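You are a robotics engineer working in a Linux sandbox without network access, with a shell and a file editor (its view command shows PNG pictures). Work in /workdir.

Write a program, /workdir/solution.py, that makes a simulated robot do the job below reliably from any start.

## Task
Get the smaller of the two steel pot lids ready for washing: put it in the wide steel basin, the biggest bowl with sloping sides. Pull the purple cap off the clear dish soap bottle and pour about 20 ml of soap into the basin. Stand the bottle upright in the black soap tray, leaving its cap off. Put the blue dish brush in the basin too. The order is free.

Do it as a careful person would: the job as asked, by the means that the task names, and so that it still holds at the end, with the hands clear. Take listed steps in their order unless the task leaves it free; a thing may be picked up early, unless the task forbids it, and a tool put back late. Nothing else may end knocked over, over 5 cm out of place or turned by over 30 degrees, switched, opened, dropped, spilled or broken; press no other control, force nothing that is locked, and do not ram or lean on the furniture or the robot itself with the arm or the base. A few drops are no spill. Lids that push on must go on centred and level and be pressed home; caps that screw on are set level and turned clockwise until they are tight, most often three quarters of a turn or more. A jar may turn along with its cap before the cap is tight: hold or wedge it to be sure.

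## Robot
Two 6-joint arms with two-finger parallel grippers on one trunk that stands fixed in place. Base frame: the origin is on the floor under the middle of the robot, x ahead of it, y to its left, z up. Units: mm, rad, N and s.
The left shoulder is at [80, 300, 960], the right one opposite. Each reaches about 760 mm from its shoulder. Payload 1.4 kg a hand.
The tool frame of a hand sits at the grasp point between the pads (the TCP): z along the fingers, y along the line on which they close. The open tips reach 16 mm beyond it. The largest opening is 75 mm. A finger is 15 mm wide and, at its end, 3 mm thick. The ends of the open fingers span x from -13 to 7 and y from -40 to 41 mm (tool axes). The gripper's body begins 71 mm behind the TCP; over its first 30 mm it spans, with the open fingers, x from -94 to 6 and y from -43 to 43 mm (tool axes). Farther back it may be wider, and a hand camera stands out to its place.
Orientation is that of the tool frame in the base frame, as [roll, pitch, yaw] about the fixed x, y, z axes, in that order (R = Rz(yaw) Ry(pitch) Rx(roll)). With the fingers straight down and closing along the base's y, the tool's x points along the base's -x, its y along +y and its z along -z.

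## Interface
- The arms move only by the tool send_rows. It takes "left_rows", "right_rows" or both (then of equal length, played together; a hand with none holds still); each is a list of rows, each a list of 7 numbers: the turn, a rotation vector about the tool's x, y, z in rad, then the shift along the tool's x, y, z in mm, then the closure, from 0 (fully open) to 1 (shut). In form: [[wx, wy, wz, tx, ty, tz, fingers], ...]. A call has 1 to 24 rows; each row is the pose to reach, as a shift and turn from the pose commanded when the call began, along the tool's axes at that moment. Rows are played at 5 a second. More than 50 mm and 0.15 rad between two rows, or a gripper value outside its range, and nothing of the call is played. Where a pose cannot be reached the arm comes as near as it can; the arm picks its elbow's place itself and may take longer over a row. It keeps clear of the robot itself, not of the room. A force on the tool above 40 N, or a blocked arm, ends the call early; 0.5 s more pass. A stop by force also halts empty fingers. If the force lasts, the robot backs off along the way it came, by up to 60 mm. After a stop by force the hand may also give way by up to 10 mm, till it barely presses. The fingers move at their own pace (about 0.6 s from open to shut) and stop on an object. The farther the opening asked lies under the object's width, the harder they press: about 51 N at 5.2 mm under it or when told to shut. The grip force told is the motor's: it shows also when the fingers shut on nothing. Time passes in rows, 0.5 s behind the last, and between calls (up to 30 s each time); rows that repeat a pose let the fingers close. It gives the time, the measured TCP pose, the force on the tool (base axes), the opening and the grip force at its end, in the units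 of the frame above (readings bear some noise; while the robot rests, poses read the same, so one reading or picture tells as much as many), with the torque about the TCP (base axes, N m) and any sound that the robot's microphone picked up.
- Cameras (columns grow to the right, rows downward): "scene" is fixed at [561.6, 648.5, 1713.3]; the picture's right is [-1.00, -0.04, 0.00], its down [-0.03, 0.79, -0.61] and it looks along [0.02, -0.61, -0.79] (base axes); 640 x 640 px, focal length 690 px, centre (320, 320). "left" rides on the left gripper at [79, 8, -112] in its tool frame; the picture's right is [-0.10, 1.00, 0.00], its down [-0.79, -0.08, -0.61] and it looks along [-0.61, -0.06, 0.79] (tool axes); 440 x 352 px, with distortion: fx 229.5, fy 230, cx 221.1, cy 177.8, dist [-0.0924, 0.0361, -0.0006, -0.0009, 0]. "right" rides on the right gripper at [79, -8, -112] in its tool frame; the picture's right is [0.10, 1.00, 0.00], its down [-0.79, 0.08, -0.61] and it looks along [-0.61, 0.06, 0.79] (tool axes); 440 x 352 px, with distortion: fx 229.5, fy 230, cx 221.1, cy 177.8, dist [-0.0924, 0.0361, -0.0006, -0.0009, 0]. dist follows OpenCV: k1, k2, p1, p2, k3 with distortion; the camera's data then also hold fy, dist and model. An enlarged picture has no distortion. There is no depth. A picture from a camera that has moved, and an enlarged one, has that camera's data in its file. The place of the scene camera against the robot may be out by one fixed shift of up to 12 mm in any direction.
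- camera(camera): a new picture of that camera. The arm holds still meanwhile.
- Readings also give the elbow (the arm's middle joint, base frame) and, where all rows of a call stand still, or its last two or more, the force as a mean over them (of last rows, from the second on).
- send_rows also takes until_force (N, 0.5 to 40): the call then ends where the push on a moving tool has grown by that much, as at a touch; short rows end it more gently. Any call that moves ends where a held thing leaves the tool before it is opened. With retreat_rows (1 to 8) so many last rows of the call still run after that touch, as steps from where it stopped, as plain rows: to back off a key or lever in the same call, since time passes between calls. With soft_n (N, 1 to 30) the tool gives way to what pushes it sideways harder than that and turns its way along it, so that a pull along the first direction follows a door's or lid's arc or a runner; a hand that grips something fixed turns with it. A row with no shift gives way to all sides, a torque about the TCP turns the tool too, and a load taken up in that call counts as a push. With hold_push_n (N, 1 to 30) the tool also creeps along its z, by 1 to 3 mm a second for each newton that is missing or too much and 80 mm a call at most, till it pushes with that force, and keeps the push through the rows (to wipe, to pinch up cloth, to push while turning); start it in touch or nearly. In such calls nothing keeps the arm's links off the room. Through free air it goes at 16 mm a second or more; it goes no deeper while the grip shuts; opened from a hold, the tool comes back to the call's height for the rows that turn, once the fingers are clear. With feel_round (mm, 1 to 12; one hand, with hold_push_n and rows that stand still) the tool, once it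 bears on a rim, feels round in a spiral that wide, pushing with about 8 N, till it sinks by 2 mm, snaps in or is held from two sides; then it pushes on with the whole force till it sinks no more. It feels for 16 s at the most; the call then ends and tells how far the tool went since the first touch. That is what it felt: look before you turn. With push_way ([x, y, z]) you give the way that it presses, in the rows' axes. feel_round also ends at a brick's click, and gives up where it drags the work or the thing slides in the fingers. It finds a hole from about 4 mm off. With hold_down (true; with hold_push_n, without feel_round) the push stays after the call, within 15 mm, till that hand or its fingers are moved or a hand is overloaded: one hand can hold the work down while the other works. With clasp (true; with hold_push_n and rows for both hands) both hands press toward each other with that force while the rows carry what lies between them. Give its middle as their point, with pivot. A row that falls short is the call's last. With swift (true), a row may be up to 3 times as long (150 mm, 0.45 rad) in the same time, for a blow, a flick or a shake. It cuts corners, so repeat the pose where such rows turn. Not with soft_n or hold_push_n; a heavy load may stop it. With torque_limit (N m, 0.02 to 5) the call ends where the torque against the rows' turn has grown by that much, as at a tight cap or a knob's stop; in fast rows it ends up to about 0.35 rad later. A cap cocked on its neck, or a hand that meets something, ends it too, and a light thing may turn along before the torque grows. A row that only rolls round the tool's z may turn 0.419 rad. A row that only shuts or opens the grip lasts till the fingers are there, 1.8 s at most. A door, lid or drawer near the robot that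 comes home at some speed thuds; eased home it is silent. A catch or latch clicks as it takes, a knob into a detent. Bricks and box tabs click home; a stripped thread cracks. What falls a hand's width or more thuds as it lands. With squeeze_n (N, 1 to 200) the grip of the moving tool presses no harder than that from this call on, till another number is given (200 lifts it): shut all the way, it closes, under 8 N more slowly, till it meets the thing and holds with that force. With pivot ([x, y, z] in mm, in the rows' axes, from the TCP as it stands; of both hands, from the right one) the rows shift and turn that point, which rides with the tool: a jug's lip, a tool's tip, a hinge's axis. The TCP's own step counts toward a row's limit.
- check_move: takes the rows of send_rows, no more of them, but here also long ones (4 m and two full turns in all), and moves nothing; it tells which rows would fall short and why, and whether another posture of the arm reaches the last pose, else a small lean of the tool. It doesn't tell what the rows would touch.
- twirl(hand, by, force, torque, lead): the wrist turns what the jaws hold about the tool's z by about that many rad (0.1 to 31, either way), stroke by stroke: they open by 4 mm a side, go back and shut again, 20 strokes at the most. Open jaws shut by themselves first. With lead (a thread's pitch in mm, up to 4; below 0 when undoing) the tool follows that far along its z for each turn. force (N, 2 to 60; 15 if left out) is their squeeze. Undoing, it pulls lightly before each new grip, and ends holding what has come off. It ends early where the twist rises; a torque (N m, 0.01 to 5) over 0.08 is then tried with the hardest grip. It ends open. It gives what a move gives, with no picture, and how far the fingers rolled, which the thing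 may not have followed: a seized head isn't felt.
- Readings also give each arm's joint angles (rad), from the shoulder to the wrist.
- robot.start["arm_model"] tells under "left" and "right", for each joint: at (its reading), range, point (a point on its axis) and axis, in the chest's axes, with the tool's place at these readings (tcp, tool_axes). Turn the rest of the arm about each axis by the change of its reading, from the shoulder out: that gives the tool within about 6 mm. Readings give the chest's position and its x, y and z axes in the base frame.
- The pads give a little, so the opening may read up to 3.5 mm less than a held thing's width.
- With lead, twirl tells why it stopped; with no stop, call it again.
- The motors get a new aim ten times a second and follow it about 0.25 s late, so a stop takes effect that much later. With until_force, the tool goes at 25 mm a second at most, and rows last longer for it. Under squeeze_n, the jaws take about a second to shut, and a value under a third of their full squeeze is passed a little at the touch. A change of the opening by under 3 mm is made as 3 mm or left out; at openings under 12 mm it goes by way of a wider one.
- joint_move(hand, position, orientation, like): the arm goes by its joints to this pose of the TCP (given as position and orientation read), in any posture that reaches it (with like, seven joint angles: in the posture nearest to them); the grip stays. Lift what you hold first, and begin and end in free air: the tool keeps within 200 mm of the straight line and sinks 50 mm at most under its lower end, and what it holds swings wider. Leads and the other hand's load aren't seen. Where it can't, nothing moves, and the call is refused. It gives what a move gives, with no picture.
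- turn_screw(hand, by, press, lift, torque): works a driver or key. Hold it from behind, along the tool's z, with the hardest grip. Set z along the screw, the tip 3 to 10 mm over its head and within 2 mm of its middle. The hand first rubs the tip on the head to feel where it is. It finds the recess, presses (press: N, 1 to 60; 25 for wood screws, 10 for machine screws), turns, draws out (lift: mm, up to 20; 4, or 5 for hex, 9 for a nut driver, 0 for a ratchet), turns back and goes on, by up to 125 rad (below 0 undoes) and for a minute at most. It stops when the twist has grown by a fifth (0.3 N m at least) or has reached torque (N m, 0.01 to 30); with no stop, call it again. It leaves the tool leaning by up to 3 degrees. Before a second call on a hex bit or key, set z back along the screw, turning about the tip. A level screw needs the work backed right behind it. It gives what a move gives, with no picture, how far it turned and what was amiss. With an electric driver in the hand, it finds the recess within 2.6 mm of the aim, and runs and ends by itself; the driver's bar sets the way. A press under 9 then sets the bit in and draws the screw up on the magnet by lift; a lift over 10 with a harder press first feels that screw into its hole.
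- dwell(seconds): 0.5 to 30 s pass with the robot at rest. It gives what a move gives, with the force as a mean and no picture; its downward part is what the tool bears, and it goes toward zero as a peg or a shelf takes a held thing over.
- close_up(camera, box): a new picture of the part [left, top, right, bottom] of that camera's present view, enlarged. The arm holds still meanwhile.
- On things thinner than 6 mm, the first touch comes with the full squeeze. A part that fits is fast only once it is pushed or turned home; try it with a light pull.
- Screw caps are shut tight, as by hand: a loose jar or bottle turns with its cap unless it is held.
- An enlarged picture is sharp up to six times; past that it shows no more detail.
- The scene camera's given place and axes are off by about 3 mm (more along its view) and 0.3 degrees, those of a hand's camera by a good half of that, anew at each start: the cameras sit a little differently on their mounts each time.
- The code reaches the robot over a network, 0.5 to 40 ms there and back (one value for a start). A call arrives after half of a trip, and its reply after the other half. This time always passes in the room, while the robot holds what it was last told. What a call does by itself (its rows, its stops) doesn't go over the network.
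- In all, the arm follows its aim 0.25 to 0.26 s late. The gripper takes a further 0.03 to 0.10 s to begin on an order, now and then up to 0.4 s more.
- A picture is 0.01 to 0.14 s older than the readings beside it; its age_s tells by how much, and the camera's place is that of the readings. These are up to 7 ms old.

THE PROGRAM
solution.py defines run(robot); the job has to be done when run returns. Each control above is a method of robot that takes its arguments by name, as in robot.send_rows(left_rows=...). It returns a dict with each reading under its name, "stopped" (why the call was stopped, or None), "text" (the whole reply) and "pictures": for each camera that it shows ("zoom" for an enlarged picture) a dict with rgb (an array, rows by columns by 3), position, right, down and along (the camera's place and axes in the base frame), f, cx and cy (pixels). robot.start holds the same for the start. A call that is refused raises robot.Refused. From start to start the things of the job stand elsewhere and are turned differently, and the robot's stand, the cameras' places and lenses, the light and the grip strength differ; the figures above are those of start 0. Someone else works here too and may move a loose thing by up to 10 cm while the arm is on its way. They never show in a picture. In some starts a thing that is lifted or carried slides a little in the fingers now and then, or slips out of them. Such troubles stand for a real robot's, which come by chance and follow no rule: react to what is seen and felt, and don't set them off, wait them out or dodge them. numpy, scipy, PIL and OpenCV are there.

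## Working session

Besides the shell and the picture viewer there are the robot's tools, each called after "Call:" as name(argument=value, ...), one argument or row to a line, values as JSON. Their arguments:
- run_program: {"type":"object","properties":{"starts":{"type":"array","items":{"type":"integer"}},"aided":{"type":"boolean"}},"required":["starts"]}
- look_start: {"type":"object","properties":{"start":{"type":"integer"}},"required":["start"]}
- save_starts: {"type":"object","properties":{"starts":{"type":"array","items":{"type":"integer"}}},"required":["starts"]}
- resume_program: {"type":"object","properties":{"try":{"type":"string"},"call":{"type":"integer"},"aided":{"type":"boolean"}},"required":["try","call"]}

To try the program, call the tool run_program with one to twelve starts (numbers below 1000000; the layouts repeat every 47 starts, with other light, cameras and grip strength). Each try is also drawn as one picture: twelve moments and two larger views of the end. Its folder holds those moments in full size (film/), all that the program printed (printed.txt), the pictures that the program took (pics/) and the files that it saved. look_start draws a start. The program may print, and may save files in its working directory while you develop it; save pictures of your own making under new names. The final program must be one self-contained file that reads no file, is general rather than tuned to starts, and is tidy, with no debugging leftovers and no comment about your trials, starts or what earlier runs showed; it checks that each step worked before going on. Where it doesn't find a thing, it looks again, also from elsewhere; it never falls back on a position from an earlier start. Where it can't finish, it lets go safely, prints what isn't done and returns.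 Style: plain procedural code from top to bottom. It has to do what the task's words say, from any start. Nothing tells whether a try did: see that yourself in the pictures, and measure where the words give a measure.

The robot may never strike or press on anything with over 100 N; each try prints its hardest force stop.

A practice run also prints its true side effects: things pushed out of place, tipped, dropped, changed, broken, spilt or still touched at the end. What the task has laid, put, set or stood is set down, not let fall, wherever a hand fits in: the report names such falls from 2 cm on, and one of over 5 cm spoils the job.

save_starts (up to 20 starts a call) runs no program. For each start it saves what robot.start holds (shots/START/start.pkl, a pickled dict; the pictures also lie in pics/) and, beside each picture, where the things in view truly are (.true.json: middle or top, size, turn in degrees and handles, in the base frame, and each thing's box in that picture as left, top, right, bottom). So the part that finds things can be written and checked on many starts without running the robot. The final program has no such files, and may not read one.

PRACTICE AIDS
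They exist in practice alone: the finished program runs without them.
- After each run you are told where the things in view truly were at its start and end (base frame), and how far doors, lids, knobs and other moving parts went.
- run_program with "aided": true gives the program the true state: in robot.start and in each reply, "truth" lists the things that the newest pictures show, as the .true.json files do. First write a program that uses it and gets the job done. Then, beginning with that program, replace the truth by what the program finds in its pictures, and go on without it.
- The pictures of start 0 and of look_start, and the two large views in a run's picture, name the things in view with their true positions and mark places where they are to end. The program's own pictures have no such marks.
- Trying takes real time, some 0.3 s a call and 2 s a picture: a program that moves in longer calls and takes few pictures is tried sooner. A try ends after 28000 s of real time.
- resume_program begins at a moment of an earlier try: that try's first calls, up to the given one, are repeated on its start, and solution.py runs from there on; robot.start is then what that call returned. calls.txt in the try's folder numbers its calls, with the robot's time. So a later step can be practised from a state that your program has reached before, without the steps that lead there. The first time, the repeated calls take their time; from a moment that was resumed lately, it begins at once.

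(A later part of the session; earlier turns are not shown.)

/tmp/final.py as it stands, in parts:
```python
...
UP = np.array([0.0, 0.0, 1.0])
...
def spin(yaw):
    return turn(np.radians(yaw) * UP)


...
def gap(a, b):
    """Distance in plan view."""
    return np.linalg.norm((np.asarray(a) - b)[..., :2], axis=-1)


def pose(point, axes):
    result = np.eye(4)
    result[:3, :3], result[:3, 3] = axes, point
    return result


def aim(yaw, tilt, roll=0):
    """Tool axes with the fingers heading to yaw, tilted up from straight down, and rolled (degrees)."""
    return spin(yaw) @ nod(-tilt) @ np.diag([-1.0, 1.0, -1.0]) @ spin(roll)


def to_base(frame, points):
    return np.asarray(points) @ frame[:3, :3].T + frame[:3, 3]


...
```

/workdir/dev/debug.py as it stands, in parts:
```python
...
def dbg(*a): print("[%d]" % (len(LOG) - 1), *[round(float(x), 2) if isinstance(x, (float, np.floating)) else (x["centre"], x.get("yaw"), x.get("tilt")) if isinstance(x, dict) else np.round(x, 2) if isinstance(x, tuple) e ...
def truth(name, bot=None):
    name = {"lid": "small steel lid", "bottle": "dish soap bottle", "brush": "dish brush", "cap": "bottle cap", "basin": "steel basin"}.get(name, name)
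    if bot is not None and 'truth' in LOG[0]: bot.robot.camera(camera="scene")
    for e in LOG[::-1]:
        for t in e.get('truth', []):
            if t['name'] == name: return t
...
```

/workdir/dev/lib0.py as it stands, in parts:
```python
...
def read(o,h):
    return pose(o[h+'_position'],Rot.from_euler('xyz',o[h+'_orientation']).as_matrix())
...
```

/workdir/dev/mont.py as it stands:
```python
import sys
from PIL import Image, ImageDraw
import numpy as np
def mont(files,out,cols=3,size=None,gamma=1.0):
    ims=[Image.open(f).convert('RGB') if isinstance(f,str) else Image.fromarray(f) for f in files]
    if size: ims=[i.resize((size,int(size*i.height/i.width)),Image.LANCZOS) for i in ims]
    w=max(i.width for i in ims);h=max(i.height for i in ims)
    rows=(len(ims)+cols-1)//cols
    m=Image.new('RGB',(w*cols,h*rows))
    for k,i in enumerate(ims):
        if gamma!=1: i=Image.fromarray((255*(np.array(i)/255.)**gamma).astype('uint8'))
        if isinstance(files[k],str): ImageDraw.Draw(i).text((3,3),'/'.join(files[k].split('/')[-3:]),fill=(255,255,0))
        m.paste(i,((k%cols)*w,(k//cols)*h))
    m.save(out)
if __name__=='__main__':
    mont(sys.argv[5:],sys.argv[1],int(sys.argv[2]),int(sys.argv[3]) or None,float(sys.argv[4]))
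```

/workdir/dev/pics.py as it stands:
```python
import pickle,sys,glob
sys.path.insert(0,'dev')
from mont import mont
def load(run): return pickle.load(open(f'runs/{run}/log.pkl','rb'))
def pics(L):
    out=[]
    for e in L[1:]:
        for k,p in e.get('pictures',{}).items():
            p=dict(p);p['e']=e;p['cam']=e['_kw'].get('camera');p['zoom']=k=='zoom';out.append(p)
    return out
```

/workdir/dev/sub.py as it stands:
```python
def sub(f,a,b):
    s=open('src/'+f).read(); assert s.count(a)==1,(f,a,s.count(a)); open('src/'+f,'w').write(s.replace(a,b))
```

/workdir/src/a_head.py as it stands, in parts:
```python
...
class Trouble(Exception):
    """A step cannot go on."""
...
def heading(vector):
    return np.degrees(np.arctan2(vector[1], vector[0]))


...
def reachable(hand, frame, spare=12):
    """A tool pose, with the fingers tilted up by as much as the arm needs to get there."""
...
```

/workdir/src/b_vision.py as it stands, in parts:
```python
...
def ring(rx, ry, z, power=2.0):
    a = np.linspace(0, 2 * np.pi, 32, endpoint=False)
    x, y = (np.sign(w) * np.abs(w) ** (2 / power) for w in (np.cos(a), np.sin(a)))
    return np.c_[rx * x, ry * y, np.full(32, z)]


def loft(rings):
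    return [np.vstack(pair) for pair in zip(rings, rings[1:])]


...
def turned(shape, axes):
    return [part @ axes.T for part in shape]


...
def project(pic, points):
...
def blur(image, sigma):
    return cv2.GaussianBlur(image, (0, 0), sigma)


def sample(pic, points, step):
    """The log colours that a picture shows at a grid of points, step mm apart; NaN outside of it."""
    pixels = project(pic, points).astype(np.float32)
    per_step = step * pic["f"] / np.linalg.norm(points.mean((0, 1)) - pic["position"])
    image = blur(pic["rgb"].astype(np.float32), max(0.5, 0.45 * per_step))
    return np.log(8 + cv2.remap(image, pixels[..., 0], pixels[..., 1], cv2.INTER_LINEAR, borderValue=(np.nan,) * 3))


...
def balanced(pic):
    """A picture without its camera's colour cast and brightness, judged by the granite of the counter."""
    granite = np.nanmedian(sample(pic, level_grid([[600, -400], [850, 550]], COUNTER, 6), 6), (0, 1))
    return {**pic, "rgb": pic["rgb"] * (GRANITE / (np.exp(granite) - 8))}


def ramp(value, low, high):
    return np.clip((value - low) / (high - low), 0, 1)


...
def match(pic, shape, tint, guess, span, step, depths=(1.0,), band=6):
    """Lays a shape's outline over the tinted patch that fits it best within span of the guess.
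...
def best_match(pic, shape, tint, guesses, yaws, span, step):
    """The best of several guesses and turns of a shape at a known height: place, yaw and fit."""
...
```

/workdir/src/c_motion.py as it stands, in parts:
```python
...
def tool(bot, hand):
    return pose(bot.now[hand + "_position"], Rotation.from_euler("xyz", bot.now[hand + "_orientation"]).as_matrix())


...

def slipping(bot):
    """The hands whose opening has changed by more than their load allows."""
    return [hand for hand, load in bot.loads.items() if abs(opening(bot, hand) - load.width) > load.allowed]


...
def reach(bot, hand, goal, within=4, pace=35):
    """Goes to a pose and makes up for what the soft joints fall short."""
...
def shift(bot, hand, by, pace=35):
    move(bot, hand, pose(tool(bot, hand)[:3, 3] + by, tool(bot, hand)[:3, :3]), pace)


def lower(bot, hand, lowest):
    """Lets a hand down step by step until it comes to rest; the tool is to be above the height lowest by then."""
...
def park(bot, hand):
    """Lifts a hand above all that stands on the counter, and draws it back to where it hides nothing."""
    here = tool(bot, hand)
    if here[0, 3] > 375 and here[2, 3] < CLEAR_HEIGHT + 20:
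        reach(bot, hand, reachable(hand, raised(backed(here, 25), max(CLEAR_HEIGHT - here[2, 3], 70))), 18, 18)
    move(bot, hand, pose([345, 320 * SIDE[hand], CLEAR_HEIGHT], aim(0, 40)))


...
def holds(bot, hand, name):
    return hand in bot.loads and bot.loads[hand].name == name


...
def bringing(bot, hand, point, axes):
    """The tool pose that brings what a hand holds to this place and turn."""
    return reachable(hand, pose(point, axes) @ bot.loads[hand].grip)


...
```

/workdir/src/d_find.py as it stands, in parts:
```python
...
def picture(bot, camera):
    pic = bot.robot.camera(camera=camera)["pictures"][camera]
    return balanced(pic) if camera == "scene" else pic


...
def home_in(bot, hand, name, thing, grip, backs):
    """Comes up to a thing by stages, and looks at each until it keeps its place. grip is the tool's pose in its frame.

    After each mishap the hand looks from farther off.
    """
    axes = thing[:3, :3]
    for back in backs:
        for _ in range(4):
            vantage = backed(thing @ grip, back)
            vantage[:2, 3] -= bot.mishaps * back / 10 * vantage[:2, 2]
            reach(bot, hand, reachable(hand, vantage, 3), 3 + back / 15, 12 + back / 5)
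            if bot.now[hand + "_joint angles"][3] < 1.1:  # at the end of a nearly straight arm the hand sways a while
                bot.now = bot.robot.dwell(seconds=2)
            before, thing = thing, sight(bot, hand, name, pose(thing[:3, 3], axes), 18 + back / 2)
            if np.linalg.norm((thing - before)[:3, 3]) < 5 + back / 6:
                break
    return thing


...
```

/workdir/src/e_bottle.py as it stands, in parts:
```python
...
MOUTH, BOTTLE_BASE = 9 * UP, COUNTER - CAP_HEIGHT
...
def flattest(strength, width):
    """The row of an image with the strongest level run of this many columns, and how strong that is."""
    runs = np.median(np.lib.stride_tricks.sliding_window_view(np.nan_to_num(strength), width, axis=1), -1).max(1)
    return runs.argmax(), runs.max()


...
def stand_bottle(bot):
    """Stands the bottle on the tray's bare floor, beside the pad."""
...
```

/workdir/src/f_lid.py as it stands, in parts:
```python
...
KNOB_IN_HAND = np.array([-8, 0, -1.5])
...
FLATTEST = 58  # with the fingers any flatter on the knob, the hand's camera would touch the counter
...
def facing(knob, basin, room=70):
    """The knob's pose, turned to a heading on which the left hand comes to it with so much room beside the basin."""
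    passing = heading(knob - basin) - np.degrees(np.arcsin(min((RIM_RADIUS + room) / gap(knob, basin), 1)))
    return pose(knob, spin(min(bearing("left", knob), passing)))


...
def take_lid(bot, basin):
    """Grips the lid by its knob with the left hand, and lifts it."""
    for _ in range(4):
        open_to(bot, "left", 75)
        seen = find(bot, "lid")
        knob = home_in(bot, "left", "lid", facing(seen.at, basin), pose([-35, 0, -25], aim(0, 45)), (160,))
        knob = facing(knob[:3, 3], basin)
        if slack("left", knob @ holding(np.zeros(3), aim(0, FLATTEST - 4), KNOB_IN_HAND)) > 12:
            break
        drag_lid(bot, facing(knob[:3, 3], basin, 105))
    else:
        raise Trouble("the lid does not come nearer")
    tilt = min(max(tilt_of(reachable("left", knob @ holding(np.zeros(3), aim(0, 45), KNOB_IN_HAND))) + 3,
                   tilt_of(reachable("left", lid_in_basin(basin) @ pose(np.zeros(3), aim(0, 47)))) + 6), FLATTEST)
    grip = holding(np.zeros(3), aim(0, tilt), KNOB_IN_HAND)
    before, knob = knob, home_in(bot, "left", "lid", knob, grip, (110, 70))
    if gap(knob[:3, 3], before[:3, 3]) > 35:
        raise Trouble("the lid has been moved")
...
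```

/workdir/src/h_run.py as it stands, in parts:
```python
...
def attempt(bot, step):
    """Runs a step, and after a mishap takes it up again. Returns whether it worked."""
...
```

```bash
cd /workdir && cat > dev/lev.py <<'E'
import sys,glob,re; sys.path.insert(0,'dev')
from pics import *
import numpy as np
for f in ('a_head','b_vision'): exec(open(f'src/{f}.py').read())
HB=pose([-12,0,-60],aim(0,72)); out=[]
for d in sorted(sum([glob.glob(f'runs/{k}*') for k in ('045','046','047','048','049','060','061','065')],[])):
    try: L=load(d[5:])
    except Exception: continue
    for line in open(d+'/dbg.txt'):
        m=re.match(r'\[(\d+)\] level (\S+) (\S+)',line)
        if not m: continue
        e=L[int(m[1])]; p={k:(np.array(v) if isinstance(v,list) else v) for k,v in e['pictures']['zoom'].items()}
        T=pose(e['right_position'],Rotation.from_euler('xyz',e['right_orientation']).as_matrix())@np.linalg.inv(HB)
        y,z=np.meshgrid(np.arange(-26,26,0.5),np.arange(-110,-172,-0.25))
        c=sample(p,to_base(T,np.dstack([np.full(y.shape,20 if e['right_gripper_width']>52 else 30),y,z])),0.25)
        out.append((d[5:],int(m[1]),float(m[2]),float(m[3]),z[:,0],c.astype(np.float16)))
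pickle.dump(out,open('/tmp/lev.pkl','wb')); print(len(out))
E
python3 dev/lev.py; cat > /tmp/v.py <<'E'
import sys,pickle; sys.path.insert(0,'dev')
import numpy as np, cv2
from mont import mont
O=pickle.load(open('/tmp/lev.pkl','rb'))
rows=[]
for d,n,lv,st,z,c in O:
    c=c.astype(np.float32); tint=cv2.blur((c[...,0]+c[...,2])/2-c[...,1],(1,4))
    s=np.nan_to_num(tint[8:]-tint[:-8]); W=np.median(np.lib.stride_tricks.sliding_window_view(s,36,axis=1),-1); runs=W.max(1); zz=z[4:-4]
    near=abs(zz-lv)<7; r=np.where(near,runs,-9).argmax(); col=W[r].argmax()
    below=np.nanmedian(tint[r+8:r+24,col:col+36]); above=np.nanmedian(tint[max(r-16,0):r+1,col:col+36])
    far=(abs(zz-zz[r])>4)&(zz<-122)&(zz>-165); r2=np.where(far,runs,-9).argmax(); col2=W[r2].argmax()
    rows.append((d,n,lv,st,zz[r],runs[r],below,above,zz[r2],runs[r2],np.nanmedian(tint[r2+8:r2+24,col2:col2+36])))
A=np.array([r[2:] for r in rows],float)
print('below pct',np.nanpercentile(A[:,4],[0,1,5,50,95,100]).round(2))
for r in sorted(rows,key=lambda r:r[6])[:6]: print(r[0],r[1],np.round(r[2:],2))
print('rivals')
for r in sorted(rows,key=lambda r:r[5]-r[9])[:14]: print(r[0],r[1],np.round(r[2:],2))
E
python3 /tmp/v.py
```

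```text
277
below pct [0.02 0.17 0.2  0.26 0.33 0.43]
049_start102 108 [-1.3325e+02  5.0000e-02 -1.3450e+02  5.0000e-02  2.0000e-02 -3.0000e-02
 -1.4775e+02  2.0000e-02  2.0000e-02]
048_start42 105 [-1.3000e+02  4.0000e-02 -1.3075e+02  4.0000e-02  6.0000e-02  2.0000e-02
 -1.2225e+02  3.0000e-02  1.5000e-01]
049_start102 69 [-1.4075e+02  2.0000e-01 -1.4200e+02  2.0000e-01  1.7000e-01 -3.0000e-02
 -1.5350e+02  7.0000e-02  3.0000e-01]
049_start102 82 [-1.4100e+02  2.0000e-01 -1.4200e+02  2.0000e-01  1.7000e-01 -2.0000e-02
 -1.5125e+02  7.0000e-02  3.1000e-01]
060_start115 65 [-1.3975e+02  1.5000e-01 -1.4025e+02  1.5000e-01  1.9000e-01  1.0000e-02
 -1.5375e+02  8.0000e-02  3.1000e-01]
065_start146 83 [-1.3525e+02  1.8000e-01 -1.3350e+02  1.8000e-01  1.9000e-01 -1.0000e-02
 -1.4425e+02  7.0000e-02  3.1000e-01]
rivals
065_start147 106 [-1.49e+02  1.00e-01 -1.51e+02  1.00e-01  2.70e-01  8.00e-02 -1.24e+02
  3.30e-01  4.20e-01]
065_start147 128 [-1.5275e+02  1.6000e-01 -1.5475e+02  1.7000e-01  2.7000e-01  5.0000e-02
 -1.2425e+02  3.6000e-01  4.3000e-01]
065_start147 95 [-1.450e+02  1.900e-01 -1.470e+02  1.900e-01  2.700e-01  4.000e-02
 -1.245e+02  3.400e-01  4.300e-01]
065_start147 69 [-1.4100e+02  2.0000e-01 -1.4275e+02  2.1000e-01  2.6000e-01  3.0000e-02
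 -1.2425e+02  3.5000e-01  4.3000e-01]
065_start147 83 [-1.4125e+02  2.1000e-01 -1.4300e+02  2.1000e-01  2.7000e-01  3.0000e-02
 -1.2400e+02  3.3000e-01  4.2000e-01]
048_start42 105 [-1.3000e+02  4.0000e-02 -1.3075e+02  4.0000e-02  6.0000e-02  2.0000e-02
 -1.2225e+02  3.0000e-02  1.5000e-01]
048_start33 105 [-1.5275e+02  1.7000e-01 -1.5250e+02  1.7000e-01  2.4000e-01  6.0000e-02
 -1.2775e+02  1.4000e-01  2.2000e-01]
048_start33 117 [-1.5675e+02  1.4000e-01 -1.5625e+02  1.4000e-01  2.4000e-01  8.0000e-02
 -1.2750e+02  1.1000e-01  2.0000e-01]
049_start102 108 [-1.3325e+02  5.0000e-02 -1.3450e+02  5.0000e-02  2.0000e-02 -3.0000e-02
 -1.4775e+02  2.0000e-02  2.0000e-02]
048_start33 79 [-1.4625e+02  1.9000e-01 -1.4600e+02  1.8000e-01  2.3000e-01  4.0000e-02
 -1.2800e+02  1.5000e-01  2.2000e-01]
061_start134 115 [-1.4975e+02  8.0000e-02 -1.5100e+02  8.0000e-02  1.9000e-01  5.0000e-02
 -1.5800e+02  4.0000e-02  5.8000e-01]
060_start126 92 [-1.4850e+02  1.1000e-01 -1.4925e+02  1.1000e-01  2.3000e-01  5.0000e-02
 -1.4500e+02  7.0000e-02  1.5000e-01]
065_start148 120 [-1.4700e+02  1.1000e-01 -1.4825e+02  1.1000e-01  2.4000e-01  7.0000e-02
 -1.5725e+02  7.0000e-02  3.9000e-01]
048_start33 90 [-1.5100e+02  1.9000e-01 -1.5075e+02  1.8000e-01  2.4000e-01  4.0000e-02
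 -1.2775e+02  1.4000e-01  1.8000e-01]
```

```bash
cd /workdir && cat > dev/lean0.py <<'E'
import sys,glob,re; sys.path.insert(0,'dev')
from pics import *
import numpy as np
for f in ('a_head','b_vision'): exec(open(f'src/{f}.py').read())
out=[]
for d in sorted(sum([glob.glob(f'runs/{k}*') for k in ('045','046','047','048','049','060','061','065')],[])):
    try: L=load(d[5:])
    except Exception: continue
    S=[e for e in L if 'stand_bottle' in e.get('_from',[])]
    if not S or 'truth' not in L[0]: continue
    e=next((e for e in L[S[-1]['_n']:] if e['_call']=='camera' and 'scene' in e['pictures']),None)
    b=e and next((t for t in e['truth'] if t['name']=='dish soap bottle'),None)
    if not b: continue
    p={k:(np.array(v) if isinstance(v,list) else v) for k,v in e['pictures']['scene'].items()}
    out.append((d[5:],p,b))
pickle.dump(out,open('/tmp/lean.pkl','wb')); print(len(out))
ims=[]
for d,p,b in out[-36:]:
    q=balanced(p); u,v=project(p,b['centre']).astype(int); im=np.pad(np.clip(q['rgb'],0,255).astype(np.uint8),((70,70),(70,70),(0,0)))
    ims.append(im[v:v+140,u:u+140])
mont(ims,'view/a.png',9,170,0.7)
E
python3 dev/lean0.py
```

```text
71
```

View /workdir/view/a.png

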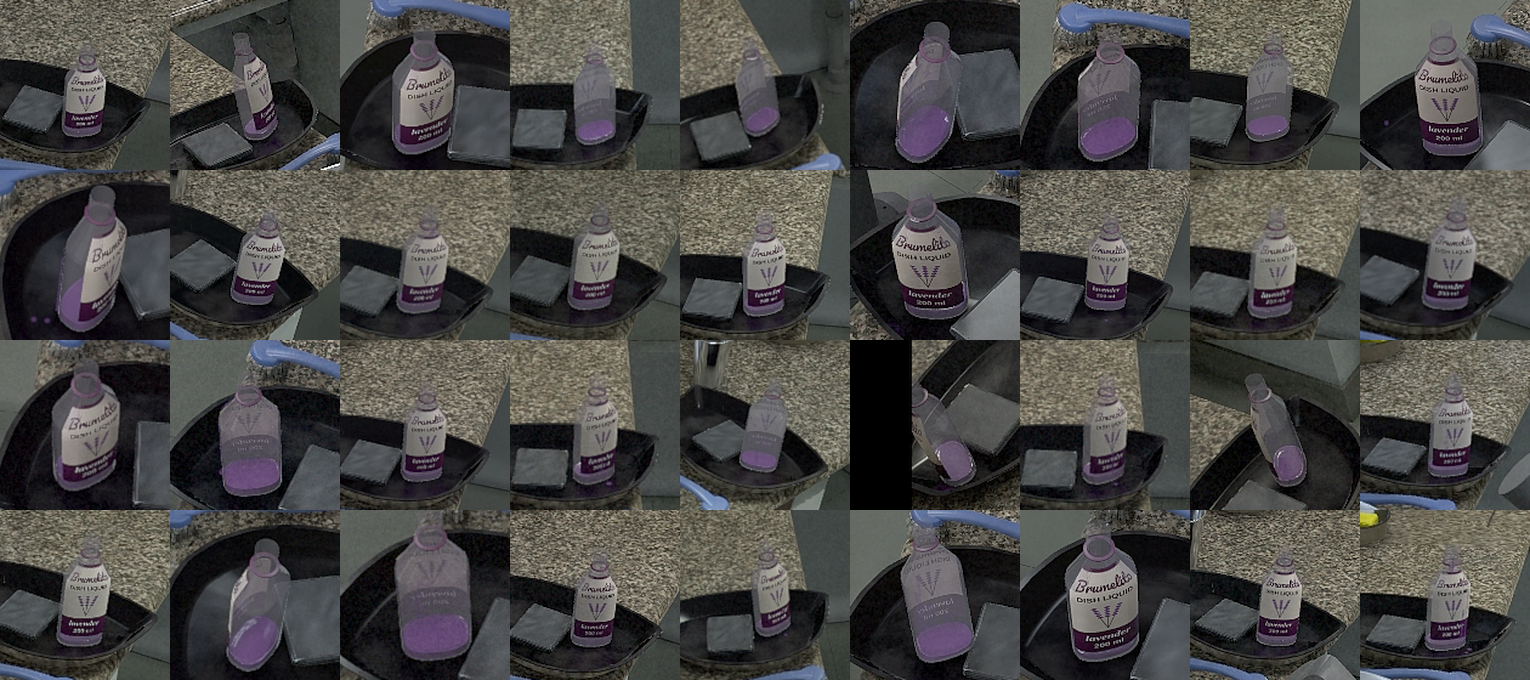

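```bash
cd /workdir && cat > dev/lean1.py <<'E'
import sys,glob,re; sys.path.insert(0,'dev')
from pics import *
import numpy as np
from multiprocessing import Pool
for f in ('a_head','b_vision'): exec(open(f'src/{f}.py').read())
cv2.setNumThreads(1)
O=pickle.load(open('/tmp/lean.pkl','rb'))
RING = loft([np.array([[r, 0, z] for r in (11, 13.2) for z in (-1, 1)]) @ spin(angle).T for angle in range(0, 361, 20)])
def soap(fill): return loft([ring(29, 19, 0, 2.7), ring(31.5, 21, 3, 2.7), ring(31.5, 21, fill, 2.7)])
def one(o):
    d,p,b=o; pic=balanced(p); c=np.array(b['centre']); guess=np.r_[c[:2]+[8,-8],863]
    foot=max((best_match(pic,soap(f),purple,[guess],[b['yaw']],30,1) for f in (10,25,40)),key=lambda f:f.fit)
    neck=best_match(pic,RING,purple,[foot.at+139*UP],[0],45,0.8)
    neck2=best_match(pic,RING,lambda c:(c[...,0]+c[...,2])/2-c[...,1],[foot.at+139*UP],[0],45,0.8)
    return d,b['tilt'],foot.at[:2]-c[:2],foot.fit,gap(neck.at,foot.at),neck.fit,gap(neck2.at,foot.at),neck2.fit
with Pool(2) as P: R=P.map(one,O)
A=np.array([[r[3],r[4],r[5],r[6],r[7]] for r in R]); print(np.percentile(A,[0,10,50,90,100],axis=0).round(2))
for r in R:
    if r[1]>2 or r[4]>12 or r[6]>12: print(r[0],r[1],r[2].round(),np.round(r[3:],2))
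E
time python3 dev/lean1.py
```

```text
[[ 0.32  1.18  0.37  1.13  0.35]
 [ 0.43  2.1   0.61  2.09  0.52]
 [ 0.55  5.94  0.7   5.6   0.64]
 [ 0.76 16.57  0.76 16.11  0.69]
 [ 0.83 28.17  0.82 27.81  0.75]]
045_start21 5 [  0. -32.] [ 0.6  16.23  0.6  16.11  0.58]
046_start32 0 [ 16. -22.] [ 0.4  19.48  0.71 19.52  0.66]
049_start102 0 [ -2. -33.] [ 0.4  21.43  0.69 21.45  0.62]
049_start106 0 [ 13. -41.] [ 0.53 25.39  0.61 25.32  0.52]
061_start132 0 [  1. -10.] [ 0.45 23.34  0.67 23.42  0.63]
061_start133 0 [  1. -26.] [ 0.51 16.57  0.72 16.53  0.63]
061_start136 0 [-2. -3.] [ 0.47 14.34  0.73 14.31  0.64]
065_start140 0 [-14.  11.] [ 0.56 23.54  0.59 23.49  0.52]
065_start145 0 [-10. -34.] [ 0.54 26.67  0.61  5.6   0.54]
065_start146 14 [6. 4.] [ 0.73 28.17  0.56 27.81  0.5 ]
real	0m5.507s
user	0m9.072s
sys	0m0.827s
```

```bash
cd /workdir && cat > dev/lean1.py <<'E'
import sys,glob,re; sys.path.insert(0,'dev')
from pics import *
import numpy as np
from multiprocessing import Pool
for f in ('a_head','b_vision'): exec(open(f'src/{f}.py').read())
cv2.setNumThreads(1)
O=pickle.load(open('/tmp/lean.pkl','rb'))
RING = loft([np.array([[r, 0, z] for r in (11, 13.2) for z in (-1, 1)]) @ spin(angle).T for angle in range(0, 361, 20)])
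def soap(fill): return loft([ring(29, 19, 0, 2.7), ring(31.5, 21, 3, 2.7), ring(31.5, 21, fill, 2.7)])
BAND=[np.array([[x,y,z] for x,y in ((-27,14),(-15,20),(15,20),(27,14)) for z in (10,41)],float)]
def tinge(c): return ramp((c[...,0]+c[...,2])/2-c[...,1],0.05,0.22)
def one(o):
    d,p,b=o; pic=balanced(p); c=np.array(b['centre']); guess=np.r_[c[:2]+[8,-8],863]
    neck=best_match(pic,RING,purple,[guess+139*UP],[0],45,0.8); out=[]
    under=neck.at-139*UP
    for tint in (purple,tinge):
        foot=max((best_match(pic,s,tint,[under],[b['yaw']+4,b['yaw']+184],40,1) for s in (soap(12),soap(12)+BAND)),key=lambda f:f.fit)
        near=max((best_match(pic,s,tint,[under],[b['yaw']+4,b['yaw']+184],8,1) for s in (soap(12),soap(12)+BAND)),key=lambda f:f.fit)
        out+=[gap(foot.at,under),foot.fit,near.fit]
    return d,b['tilt'],gap(neck.at,c),neck.fit,*out
with Pool(2) as P: R=P.map(one,O)
A=np.array([r[2:] for r in R]); np.set_printoptions(suppress=True); print(np.percentile(A,[0,10,50,90,100],axis=0).round(2))
for r in R:
    if r[1]>2 or r[4]>12 or r[7]>12 or r[6]<0.42: print(r[0],r[1],np.round(r[2:],2))
E
time python3 dev/lean1.py
```

```text
[[ 1.6   0.37  0.47  0.32  0.2   0.66  0.35  0.23]
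 [ 3.39  0.61  1.84  0.51  0.44  1.87  0.53  0.51]
 [ 8.44  0.69  6.23  0.61  0.6   5.63  0.67  0.67]
 [17.81  0.76 12.2   0.69  0.69  9.46  0.75  0.73]
 [27.37  0.82 43.83  0.81  0.81 28.89  0.82  0.82]]
045_start21 5 [20.41  0.6  14.98  0.53  0.53 15.03  0.61  0.61]
046_start34 0 [ 9.71  0.61 10.51  0.36  0.36 10.4   0.35  0.35]
046_start35 0 [13.28  0.66 43.83  0.43  0.43  8.03  0.53  0.53]
046_start36 0 [21.54  0.68 12.2   0.44  0.44  2.37  0.49  0.49]
049_start102 0 [13.79  0.66 12.54  0.52  0.52 12.45  0.51  0.51]
061_start129 0 [10.01  0.65  3.69  0.38  0.38  3.53  0.45  0.45]
061_start138 0 [ 8.36  0.62 40.24  0.62  0.6   2.1   0.7   0.7 ]
061_start139 0 [2.13 0.46 7.82 0.32 0.32 7.08 0.38 0.38]
065_start145 0 [10.55  0.61 25.75  0.64  0.34 26.21  0.68  0.31]
065_start146 14 [27.37  0.55 28.97  0.75  0.2  28.89  0.79  0.23]
065_start149 0 [ 3.46  0.51 12.4   0.59  0.59 11.17  0.62  0.62]
real	0m11.316s
user	0m20.755s
sys	0m0.536s
```

```bash
cd /workdir && cat > dev/lean1.py <<'E'
import sys,glob,re; sys.path.insert(0,'dev')
from pics import *
import numpy as np
from multiprocessing import Pool
for f in ('a_head','b_vision'): exec(open(f'src/{f}.py').read())
cv2.setNumThreads(1)
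O=pickle.load(open('/tmp/lean.pkl','rb'))
RING = loft([np.array([[r, 0, z] for r in (10.5, 13) for z in (-1, 1)]) @ spin(angle).T for angle in range(0, 361, 20)])
def soap(fill): return loft([ring(29, 19, 0, 2.7), ring(31.5, 21, 3, 2.7), ring(31.5, 21, fill, 2.7)])
BAND=[np.array([[x,y,z] for x,y in ((-27,14),(-15,20),(15,20),(27,14)) for z in (10,41)],float)]
def one(a):
    (d,p,b),(lo,hi)=a; pic=balanced(p); c=np.array(b['centre']); rng=np.random.default_rng(len(d)+int(c[0])); guess=np.r_[c[:2]+rng.normal(0,8,2),863]
    tint=lambda c: ramp((c[...,0]+c[...,2])/2-c[...,1],lo,hi)
    neck=best_match(pic,RING,tint,[guess+139*UP],[0],45,0.8); out=[]
    under=neck.at-139*UP
    foot,near=(max((best_match(pic,s,tint,[under],[35,215],span,1) for s in (soap(12),soap(12)+BAND)),key=lambda f:f.fit) for span in (40,8))
    return d,b['tilt'],gap(neck.at,c),neck.fit,gap(foot.at,under),foot.fit,near.fit
np.set_printoptions(suppress=True)
for lim in ((0.05,0.22),(0,0.25),(-0.1,0.25),(-0.05,0.35)):
    with Pool(2) as P: R=P.map(one,[(o,lim) for o in O])
    A=np.array([r[2:] for r in R]); print(lim,np.percentile(A,[0,50,90],axis=0).round(2).tolist())
    for r in R:
        if r[1]>2 or r[4]>14 or r[6]<0.36: print('   ',r[0],r[1],np.round(r[2:],2))
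E
time python3 dev/lean1.py
```

```text
(0.05, 0.22) [[1.69, 0.34, 0.65, 0.34, 0.23], [8.48, 0.68, 5.78, 0.67, 0.65], [17.85, 0.8, 10.38, 0.74, 0.73]]
    045_start21 5 [20.15  0.55 15.23  0.6   0.6 ]
    046_start34 0 [ 9.72  0.61 10.38  0.35  0.35]
    049_start105 0 [ 2.96  0.67 12.65  0.38  0.36]
    061_start139 0 [1.74 0.44 8.95 0.34 0.34]
    065_start145 0 [11.08  0.55 25.54  0.68  0.32]
    065_start146 14 [26.53  0.6  28.14  0.79  0.23]
(0, 0.25) [[1.68, 0.44, 0.55, 0.34, 0.22], [8.38, 0.73, 6.0, 0.65, 0.64], [17.93, 0.79, 10.43, 0.72, 0.72]]
    045_start21 5 [20.44  0.67 15.12  0.59  0.59]
    049_start105 0 [ 3.15  0.73 13.6   0.35  0.33]
    061_start139 0 [1.87 0.47 6.8  0.34 0.34]
    065_start146 14 [26.33  0.6  28.16  0.8   0.22]
(-0.1, 0.25) [[1.68, 0.45, 0.23, 0.34, 0.21], [8.41, 0.74, 6.08, 0.64, 0.63], [17.88, 0.78, 10.46, 0.71, 0.71]]
    045_start21 5 [20.5   0.7  15.02  0.59  0.59]
    049_start105 0 [ 3.14  0.73 69.58  0.39  0.32]
    061_start139 0 [1.84 0.45 7.   0.34 0.34]
    065_start146 14 [26.32  0.59 28.19  0.79  0.21]
(-0.05, 0.35) [[1.67, 0.45, 0.46, 0.35, 0.19], [8.36, 0.73, 6.7, 0.57, 0.57], [17.89, 0.77, 12.37, 0.64, 0.64]]
    045_start21 5 [20.5   0.69 15.18  0.46  0.46]
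    046_start35 0 [13.44  0.74 44.69  0.45  0.38]
    049_start105 0 [ 3.14  0.73 69.69  0.35  0.3 ]
    060_start116 0 [12.43  0.76 37.01  0.46  0.45]
    061_start129 0 [10.01  0.68  3.39  0.35  0.35]
    061_start138 0 [ 8.27  0.7  41.27  0.62  0.52]
    061_start139 0 [1.81 0.45 7.13 0.35 0.35]
    065_start146 14 [26.32  0.59 28.04  0.7   0.19]
real	0m24.875s
user	0m45.502s
sys	0m1.447s
```

```bash
cd /workdir && cat > /tmp/v.py <<'E'
import sys; sys.path.insert(0,'dev')
from pics import *
import numpy as np
L=load('065_start137')
for e in L[135:158]:
    t=next((t['centre'] for t in e.get('truth',[]) if t['name']=='small steel lid'),None)
    print(e['_n'],e['_call'],e['time_s'],e['left_position'],round(np.degrees(e['left_orientation'][1])),np.round(e['left_joint angles'][1:6],2),t)
mont([L[n]['pictures']['zoom']['rgb'] for n in (138,140,141,144,153,158)],'view/a.png',3,400,0.7)
E
python3 /tmp/v.py
```

```text
135 camera 246.9 [343.2, 320.0, 1028.6] 40 [-0.41  0.    2.06  0.79  1.51] [823.0, 303.0, 887.0]
136 send_rows 249.4 [677.1, 314.8, 995.4] 45 [1.01 0.   0.42 0.92 1.54] [823.0, 303.0, 887.0]
137 dwell 252.0 [678.3, 314.7, 985.0] 45 [1.04 0.   0.39 0.93 1.54] [823.0, 303.0, 887.0]
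138 close_up 252.0 [678.3, 314.7, 985.0] 45 [1.04 0.   0.39 0.93 1.54] [823.0, 303.0, 887.0]
139 send_rows 253.9 [653.0, 301.9, 938.7] 46 [0.74 0.   1.15 0.44 1.56] [823.0, 303.0, 887.0]
140 close_up 253.9 [653.0, 301.9, 938.7] 46 [0.74 0.   1.15 0.44 1.56] [823.0, 303.0, 887.0]
141 close_up 253.9 [653.0, 301.9, 938.7] 46 [0.74 0.   1.15 0.44 1.56] [823.0, 303.0, 887.0]
142 send_rows 257.3 [737.2, 301.7, 1060.5] 67 [0.95 0.   0.53 0.49 1.57] [823.0, 303.0, 887.0]
143 dwell 259.8 [740.1, 301.7, 1053.6] 67 [0.96 0.   0.53 0.48 1.57] [823.0, 303.0, 887.0]
144 close_up 259.8 [740.1, 301.7, 1053.6] 67 [0.96 0.   0.53 0.48 1.57] [823.0, 303.0, 887.0]
145 close_up 259.8 [740.1, 301.7, 1053.6] 67 [0.96 0.   0.53 0.48 1.57] [823.0, 303.0, 887.0]
146 send_rows 263.2 [740.0, 301.6, 1053.8] 67 [0.96 0.   0.53 0.48 1.57] [823.0, 303.0, 887.0]
147 send_rows 266.1 [346.4, 316.5, 1032.6] 42 [-0.43  0.    2.08  0.76  1.52] [823.0, 303.0, 887.0]
148 camera 266.1 [346.4, 316.5, 1032.6] 42 [-0.43  0.    2.08  0.76  1.52] [823.0, 303.0, 887.0]
149 send_rows 267.7 [345.3, 316.6, 1029.6] 41 [-0.43  0.    2.09  0.76  1.52] [823.0, 303.0, 887.0]
150 camera 267.7 [345.3, 316.6, 1029.6] 41 [-0.43  0.    2.09  0.76  1.52] [823.0, 303.0, 887.0]
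151 send_rows 270.3 [665.6, 317.3, 1001.5] 45 [0.91 0.   0.57 0.88 1.54] [823.0, 303.0, 887.0]
152 dwell 272.8 [665.6, 317.1, 988.4] 43 [0.94 0.   0.56 0.88 1.54] [823.0, 303.0, 887.0]
153 close_up 272.8 [665.6, 317.1, 988.4] 43 [0.94 0.   0.56 0.88 1.54] [823.0, 303.0, 887.0]
154 send_rows 275.4 [666.5, 317.0, 993.2] 45 [0.91 0.   0.6  0.85 1.54] [823.0, 303.0, 887.0]
155 send_rows 279.8 [719.0, 359.0, 932.6] 28 [1.11 0.   0.55 0.76 1.02] [823.0, 303.0, 887.0]
156 send_rows 280.8 [720.2, 363.3, 926.8] 28 [1.13 0.   0.53 0.76 1.02] [823.0, 303.0, 887.0]
157 dwell 283.3 [720.3, 363.3, 927.1] 28 [1.13 0.   0.53 0.76 1.02] [823.0, 303.0, 887.0]
```

View /workdir/view/a.png

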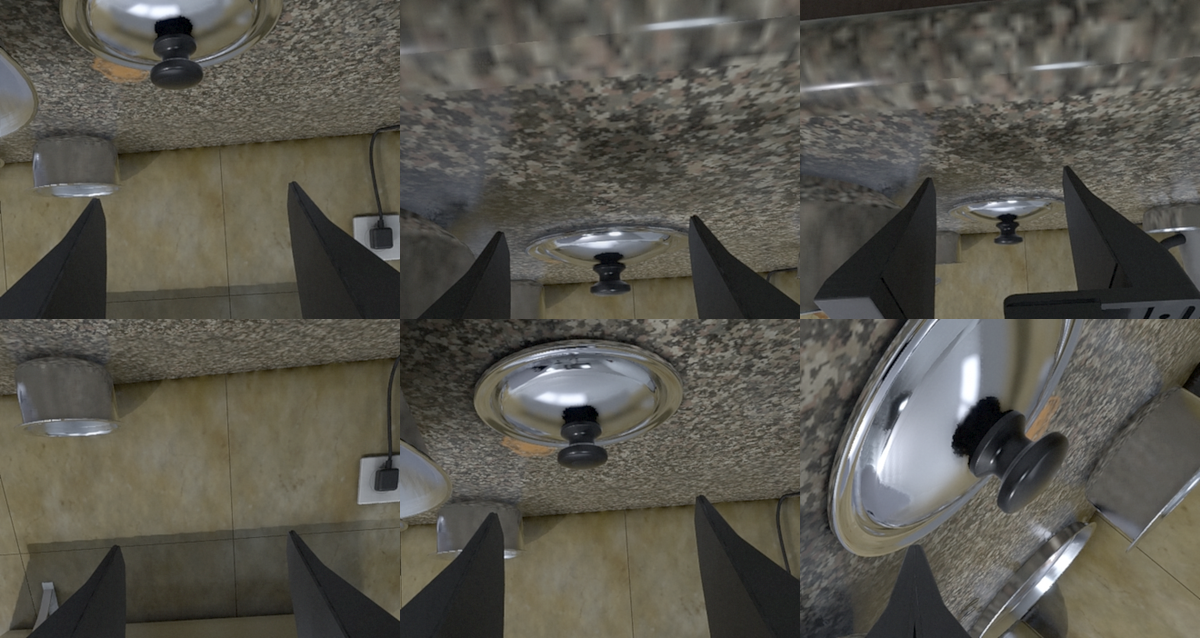

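```bash
cd /workdir && for f in runs/065*/dbg.txt; do python3 - $f <<'E'
import sys,re,numpy as np,pickle
f=sys.argv[1]; T=open(f).read()
i=T.rfind('find lid'); s=re.findall(r'sight lid \[(.*?)\]',T[i:]); seen=re.findall(r'find lid \[(.*?)\]',T[i:])[0]
a=np.array([x.split() for x in s],float); print(f[14:17],'scene',np.array(seen.split(),float)[0],'first',a[0],'last',a[-1],'d %.0f'%(a[0,0]-a[-1,0]))
E
done; grep -n "def lower" -A12 src/c_motion.py; grep -n "def drag_lid" -A24 src/f_lid.py; grep -n "def soap_marks" -A12 src/e_bottle.py; grep -n "def stand_bottle" -A32 src/e_bottle.py;  grep -n "def bottle_turn" -A16 src/e_bottle.py; cat src/h_run.py | sed -n 20,60p
```

```text
137 scene 698.3 first [687.5 367.9 878.1] last [702.3 369.2 891.2] d -15
139 scene 697.7 first [713.8 366.  884.9] last [704.3 367.4 899.9] d 10
140 scene 649.3 first [681.3 413.3 897.8] last [660.3 412.8 904.9] d 21
141 scene 653.8 first [667.8 313.1 899.6] last [660.1 310.5 904.1] d 8
142 scene 673.0 first [694.2 386.8 921.4] last [689.5 384.7 917. ] d 5
143 scene 639.7 first [654.5 351.3 902.4] last [642.  352.4 906. ] d 12
144 scene 679.6 first [702.5 389.3 910.1] last [688.1 385.2 912.2] d 14
145 scene 678.2 first [711.5 441.4 884.7] last [698.7 444.7 900.8] d 13
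146 scene 691.7 first [716.3 378.7 893.5] last [700.  378.1 903.3] d 16
147 scene 622.1 first [645.2 419.3 864.2] last [649.6 348.1 889.1] d -4
148 scene 692.6 first [717.2 396.6 904.4] last [695.8 395.9 908.3] d 21
149 scene 689.9 first [721.6 465.1 907.7] last [702.2 457.9 910.9] d 19
64:def lower(bot, hand, lowest):
65-    """Lets a hand down step by step until it comes to rest; the tool is to be above the height lowest by then."""
66-    sunk = [0]
67-    while sum(sunk[-2:]) > 3.5 or (max(sunk) < 4 and len(sunk) < 6):
68-        before = tool(bot, hand)[2, 3]
69-        if before < lowest:
70-            raise Trouble(f"there is nothing under the {hand} hand")
71-        shift(bot, hand, -7 * UP, 3)
72-        sunk.append(before - tool(bot, hand)[2, 3])
73-    dbg("lower", tool(bot, hand)[2, 3] - lowest, np.array(sunk))
74-
75-
76-def park(bot, hand):
22:def drag_lid(bot, knob):
23-    """Draws a far lid nearer by the groove round its dome, with the hand rolled to keep its camera off the counter."""
24-    tips = holding(GROOVE, aim(0, 45, 52), FINGERTIP)
25-    open_to(bot, "left", 0)
26-    knob = home_in(bot, "left", "lid", knob, raised(tips, 30), (50, 15))
27-    touch = reachable("left", knob @ tips, 4)
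28-    dbg("drag tilt", tilt_of(touch), heading(knob[:3, 0]))
29-    if tilt_of(touch) > 66:
30-        raise Trouble("the lid is beyond the left arm's reach")
31-    reach(bot, "left", reachable("left", raised(touch, 18), 2), 6, 12)
32-    lower(bot, "left", touch[2, 3] - 35)
33-    dbg("touch", tilt_of(tool(bot, "left")), tool(bot, "left")[:3, 3] - touch[:3, 3], truth("lid", bot))
34-    shift(bot, "left", -18 * UP, 4)
35-    dbg("press", tilt_of(tool(bot, "left")), tool(bot, "left")[:3, 3] - touch[:3, 3], truth("lid", bot))
36-    here = tool(bot, "left")  # bowing the wrist keeps the fingertip down
37-    move(bot, "left", holding(to_base(here, WRIST), turn(np.radians(8) * knob[:3, 1]) @ here[:3, :3], WRIST), 5)
38-    shift(bot, "left", (700 - knob[0, 3]) * knob[:3, 0], 5)
39-    dbg("drag", tilt_of(tool(bot, "left")), tool(bot, "left")[:3, 3] - touch[:3, 3], truth("lid", bot))
40-    shift(bot, "left", 100 * UP + 20 * knob[:3, 0], 15)
41-    park(bot, "left")
42-
43-
44-def knob_shade(bot):
45-    """How light it is between the left hand's pads, where the knob's dark head should be."""
46-    knob = held(bot, "left")
150:def soap_marks(bot):
151-    """The heights of the collar and of the soap's level in the upright bottle's frame; NaN for what is not seen."""
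152-    bottle, broadside = held(bot, "right"), bot.loads["right"].width > 52
153-    collar = collar_height(bot, bottle)
154-    z, colour = bottle_view(bot, bottle, 20 if broadside else 30, -122, -165, 26)
155-    tint = cv2.blur((colour[..., 0] + colour[..., 2]) / 2 - colour[..., 1], (1, 4))
156-    row, strength = flattest(tint[8:] - tint[:-8], 36)
157-    dbg("level", z[row + 4], strength)
158-    return np.array([collar, z[row + 4] if 0.08 < strength < 0.4 else np.nan])  # a stronger edge is print on the label
159-
160-
161-def pouring(bot, basin, roll, shifted):
162-    """The right hand's pose, level and rolled, with the bottle's mouth over the basin and shifted from there."""
224:def stand_bottle(bot):
225-    """Stands the bottle on the tray's bare floor, beside the pad."""
226-    keep_open_bottle(bot)
227-    move(bot, "right", bringing(bot, "right", [370, -150, 1120], spin(20)))
228-    tray = find(bot, "tray")
229-    for _ in range(3):
230-        goal = bringing(bot, "right", tray.at + bot.offset["right"] - BOTTLE_BASE * UP, spin(tray.yaw + 35))
231-        reach(bot, "right", raised(goal, 90), 8, 25)
232-        again = spot_tray(picture(bot, "scene"))
233-        dbg("tray again", again.at - tray.at, again.yaw - tray.yaw, again.fit)
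234-        if again.fit < 0.5 or gap(again.at, tray.at) < 15:
235-            break
236-        tray = again
237-    bot.loads["right"].home = goal
238-    reach(bot, "right", raised(goal, 50), 4, 20)
239-    reach(bot, "right", raised(goal, 22), 4, 12)
240-    lower(bot, "right", goal[2, 3] - 25)
241-    shift(bot, "right", EASE * UP)
242-    bottle = held(bot, "right")
243-    dbg("down", "bottle", truth("bottle", bot))
244-    open_to(bot, "right", 75)
245-    move(bot, "right", backed(tool(bot, "right"), 60), 15)
246-    if gap(sight(bot, "right", "neck", bottle, 35)[:3, 3], bottle[:3, 3]) > 40:
247-        raise Trouble("the bottle does not stand in its place")
248-    park(bot, "right")
12:def bottle_turn(bot, cap):
13-    """The heading of the bottle's long side, from the outline of the soap in it."""
14-    foot = cap + BOTTLE_BASE * UP
15-    pic = close_up(bot, "right", foot + 20 * UP, 60)
16-
17-    def fit(yaw, fill):
18-        soap = loft([ring(29, 19, 0, 2.7), ring(31.5, 21, 3, 2.7), ring(31.5, 21, fill, 2.7)])
19-        return match(pic, turned(soap, spin(yaw)), purple, foot, 25, 1, (0.94, 0.98, 1.02, 1.06), band=4)[1], yaw, fill
20-
21-    _, yaw, fill = max(fit(yaw, fill) for yaw in range(-90, 90, 15) for fill in (14, 21, 30, 42))
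22-    best = max(fit(yaw + more, fill * factor) for more in (-8, -4, 0, 4, 8) for factor in (0.85, 1, 1.15))
23-    dbg("turn", best, truth("bottle"))
24-    return best[1]
25-
26-
27-def grip_bottle(bot, look, bottle):
28-    """Grips the bottle under its shoulder with the right hand, homing in on its cap or its neck."""
    recover(bot)
    for hand in list(bot.loads):
        put_back(bot, hand)
    for hand in SIDE:
        park(bot, hand)


def run(robot):
    bot = SimpleNamespace(robot=robot, now=robot.start, closure={hand: 0.0 for hand in SIDE}, loads={}, taken={},
                          offset={hand: np.zeros(3) for hand in SIDE},
                          soap=SimpleNamespace(marks=np.full(2, np.nan), roll=90, gave=0, expected=0, poured=0))
    bot.first = {hand: tool(bot, hand) for hand in SIDE}
    attempt(bot, let_go)
    uncapped = attempt(bot, pull_cap) and attempt(bot, put_cap_down)
    poured = uncapped and attempt(bot, pour)
    stood = uncapped and attempt(bot, stand_bottle)
    attempt(bot, let_go)
    lid = attempt(bot, lid_to_basin)
    attempt(bot, let_go)
    brush = stood and attempt(bot, brush_to_basin)  # the bottle stood in the way to the brush
    attempt(bot, let_go)
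    for task, done in (("take the cap off and set it down", uncapped), ("pour 20 ml of soap into the basin", poured),
                       ("stand the bottle in the tray", stood), ("put the lid in the basin", lid),
                       ("put the brush in the basin", brush)):
        if not done:
            print("Not done:", task)
```

```bash
cd /workdir && python3 dev/tr.py 065_start146 198 216 right brush | cut -c1-110; python3 - <<'E'
import sys; sys.path.insert(0,'dev')
from sub import sub
sub('d_find.py','''            reach(bot, hand, reachable(hand, vantage, 3), 3 + back / 15, 12 + back / 5)
            if bot.now[hand + "_joint angles"][3] < 1.1:  # at the end of a nearly straight arm the hand sways a while
                bot.now = bot.robot.dwell(seconds=2)
''','''            bent = elbow(bot, hand)
            reach(bot, hand, reachable(hand, vantage, 3), 3 + back / 15, 12 + back / 5)
            if min(bent, elbow(bot, hand)) < 0.8:  # at the end of a nearly straight arm the hand sways for a while
                bot.now = bot.robot.dwell(seconds=3)
''')
sub('c_motion.py','''def slipping(bot):''','''def elbow(bot, hand):
    return bot.now[hand + "_joint angles"][3]


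def slipping(bot):''')
sub('c_motion.py','''    """Lets a hand down step by step until it comes to rest; the tool is to be above the height lowest by then."""
''','''    """Lets a hand down step by step until it comes to rest; the tool is to be above the height lowest by then.

    Returns by how much the hand has stayed behind its command.
    """
''')
sub('c_motion.py','''    dbg("lower", tool(bot, hand)[2, 3] - lowest, np.array(sunk))
''','''    dbg("lower", tool(bot, hand)[2, 3] - lowest, np.array(sunk))
    return sum(7 - step for step in sunk[1:])
''')
sub('f_lid.py','''    lower(bot, "left", touch[2, 3] - 35)
''','''    pressed = lower(bot, "left", touch[2, 3] - 35)
''')
sub('f_lid.py','''    shift(bot, "left", -18 * UP, 4)
''','''    on_dome = np.clip(tool(bot, "left")[2, 3] - touch[2, 3] - 6, 0, 12)
    shift(bot, "left", -max(34 - pressed + on_dome / 2, 0) * UP - on_dome * knob[:3, 0], 4)
''')
sub('f_lid.py','''        knob = home_in(bot, "left", "lid", facing(seen.at, basin), pose([-35, 0, -25], aim(0, 45)), (160,))
''','''        lookout = pose([min(750 - seen.at[0], -35), 0, -25], aim(0, 45))
        knob = home_in(bot, "left", "lid", facing(seen.at, basin), lookout, (160,))
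''')
sub('f_lid.py','''aim(0, FLATTEST - 4), KNOB_IN_HAND)) > 12:''','''aim(0, FLATTEST - 4), KNOB_IN_HAND)) > 3:''')
sub('f_lid.py','''facing(knob[:3, 3], basin, 105)''','''facing(knob[:3, 3], basin, 88)''')
sub('e_bottle.py','''    row, strength = flattest(tint[8:] - tint[:-8], 36)
''','''    highest = np.fmin(-130, bot.soap.marks[1] + 4)  # under the label's edge, and no higher than the level was before
    row, strength = flattest((tint[8:] - tint[:-8]) * (z[4:-4, None] < highest), 36)
''')
sub('e_bottle.py','''        soap = loft([ring(29, 19, 0, 2.7), ring(31.5, 21, 3, 2.7), ring(31.5, 21, fill, 2.7)])
        return match(pic, turned(soap, spin(yaw)), purple, foot, 25, 1, (0.94, 0.98, 1.02, 1.06), band=4)[1], yaw, fill
''','''        soap = turned(soap_shape(fill), spin(yaw))
        return match(pic, soap, purple, foot, 25, 1, (0.94, 0.98, 1.02, 1.06), band=4)[1], yaw, fill
''')
sub('e_bottle.py','''        goal = bringing(bot, "right", tray.at + bot.offset["right"] - BOTTLE_BASE * UP, spin(tray.yaw + 35))
''','''        foot = tray.at + bot.offset["right"] - [8, 0, 0]  # it slides ahead a little as it is pressed down
        goal = bringing(bot, "right", foot - BOTTLE_BASE * UP, spin(tray.yaw + 35))
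''')
sub('e_bottle.py','''        raise Trouble("the bottle does not stand in its place")
    park(bot, "right")
''','''        raise Trouble("the bottle does not stand in its place")
    park(bot, "right")


def bottle_lean(bot):
    """By how much the scene camera shows the standing bottle's collar off to the side of its foot; 0 if upright."""
    pic, last = picture(bot, "scene"), bot.taken["right", "bottle"]
    bottle = last.home @ np.linalg.inv(last.grip)
    collar = best_match(pic, COLLAR_RING, tinged, [bottle[:3, 3] - bot.offset["right"]], [0], 45, 0.8)
    plumb, yaws = collar.at + BOTTLE_BASE * UP, heading(bottle[:3, 0]) + np.arange(0, 360, 90)

    def foot(span):
        shapes = soap_shape(12), soap_shape(12) + LABEL_BAND
        return max((best_match(pic, shape, tinged, [plumb], yaws, span, 1) for shape in shapes), key=lambda one: one.fit)

    anywhere, under = foot(40), foot(8)
    dbg("lean", plumb - anywhere.at, collar.fit, anywhere.fit, under.fit, truth("bottle"))
    return (plumb - anywhere.at) * (collar.fit > 0.4 and anywhere.fit > under.fit + 0.25)


def straighten_bottle(bot):
    """A bottle that leans has its foot on the pad or the tray's wall: it is stood anew, toward the side of its lean."""
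    if not holds(bot, "right", "bottle"):
        lean = bottle_lean(bot)
        if not lean.any():
            return
        bot.offset["right"] += 0.6 * lean
    stand_bottle(bot)
    raise Trouble("the bottle was leaning")
''')
sub('h_run.py','''    stood = uncapped and attempt(bot, stand_bottle)
''','''    stood = uncapped and attempt(bot, stand_bottle)
    upright = stood and attempt(bot, straighten_bottle)
''')
sub('h_run.py','''("stand the bottle in the tray", stood)''','''("stand the bottle upright in the tray", upright)''')
sub('e_bottle.py','''def bottle_turn(bot, cap):''','''def soap_shape(fill):
    return loft([ring(29, 19, 0, 2.7), ring(31.5, 21, 3, 2.7), ring(31.5, 21, fill, 2.7)])


def bottle_turn(bot, cap):''')
E
grep -n "COLLAR_FRONT" -A2 src/a_head.py src/b_vision.py; grep -n "^def purple" -A4 src/b_vision.py; grep -n '"neck"' src/d_find.py
```

```text
198 home_in/reach/move 567 -126 943 y-3 t45 w62 | 681 -69 880 y180 t1 
200 home_in/reach/move 596 -59 950 y-4 t46 w62 | 687 -44 880 y179 t0 
203 home_in/reach/move 591 -33 944 y-5 t45 w62 | 687 -44 880 y179 t0 
206 home_in/reach/move 616 -33 924 y-5 t46 w62 | 687 -44 880 y179 t0 
207 home_in/reach/move 618 -38 916 y-6 t45 w62 | 687 -44 880 y179 t0 
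210 take_brus/reach/move 646 -40 890 y-6 t46 w62 | 687 -44 880 y179 t0 
211 take_brus/reach/move 641 -40 890 y-5 t45 w62 | 687 -44 880 y179 t0 
212 brush_to_/take_brus/grasp 638 -37 886 y-5 t44 w16 | 685 -46 883 y178 t1 
213 brush_to_/take_brus/grasp 639 -36 883 y-5 t45 w15 | 686 -45 880 y178 t1 
214 take_brus/lift/move 627 -40 932 y-5 t46 w16 | 673 -49 912 y177 t9 
215 take_brus/lift/move 593 -51 1025 y-5 t49 w16 | 639 -58 1007 y177 t6 
src/b_vision.py:28:COLLAR_FRONT = loft([np.array([[r, 0, z] for r in (10.5, 13) for z in (-17, -15)]) @ spin(angle).T
src/b_vision.py-29-                     for angle in range(70, 291, 22)])
src/b_vision.py-30-# The brush lies along +x from the middle of its head: x, half width, half thickness, z.
95:def purple(colour):
96-    r, g, b = np.moveaxis(colour, -1, 0)
97-    return ramp(np.minimum((r + b) / 2, np.minimum(r, b) + 0.08) - g, 0.02, 0.3)
98-
99-
12:         "neck": (COLLAR_FRONT, inky, 20, ROLLS, NEAR_AND_FAR),
```

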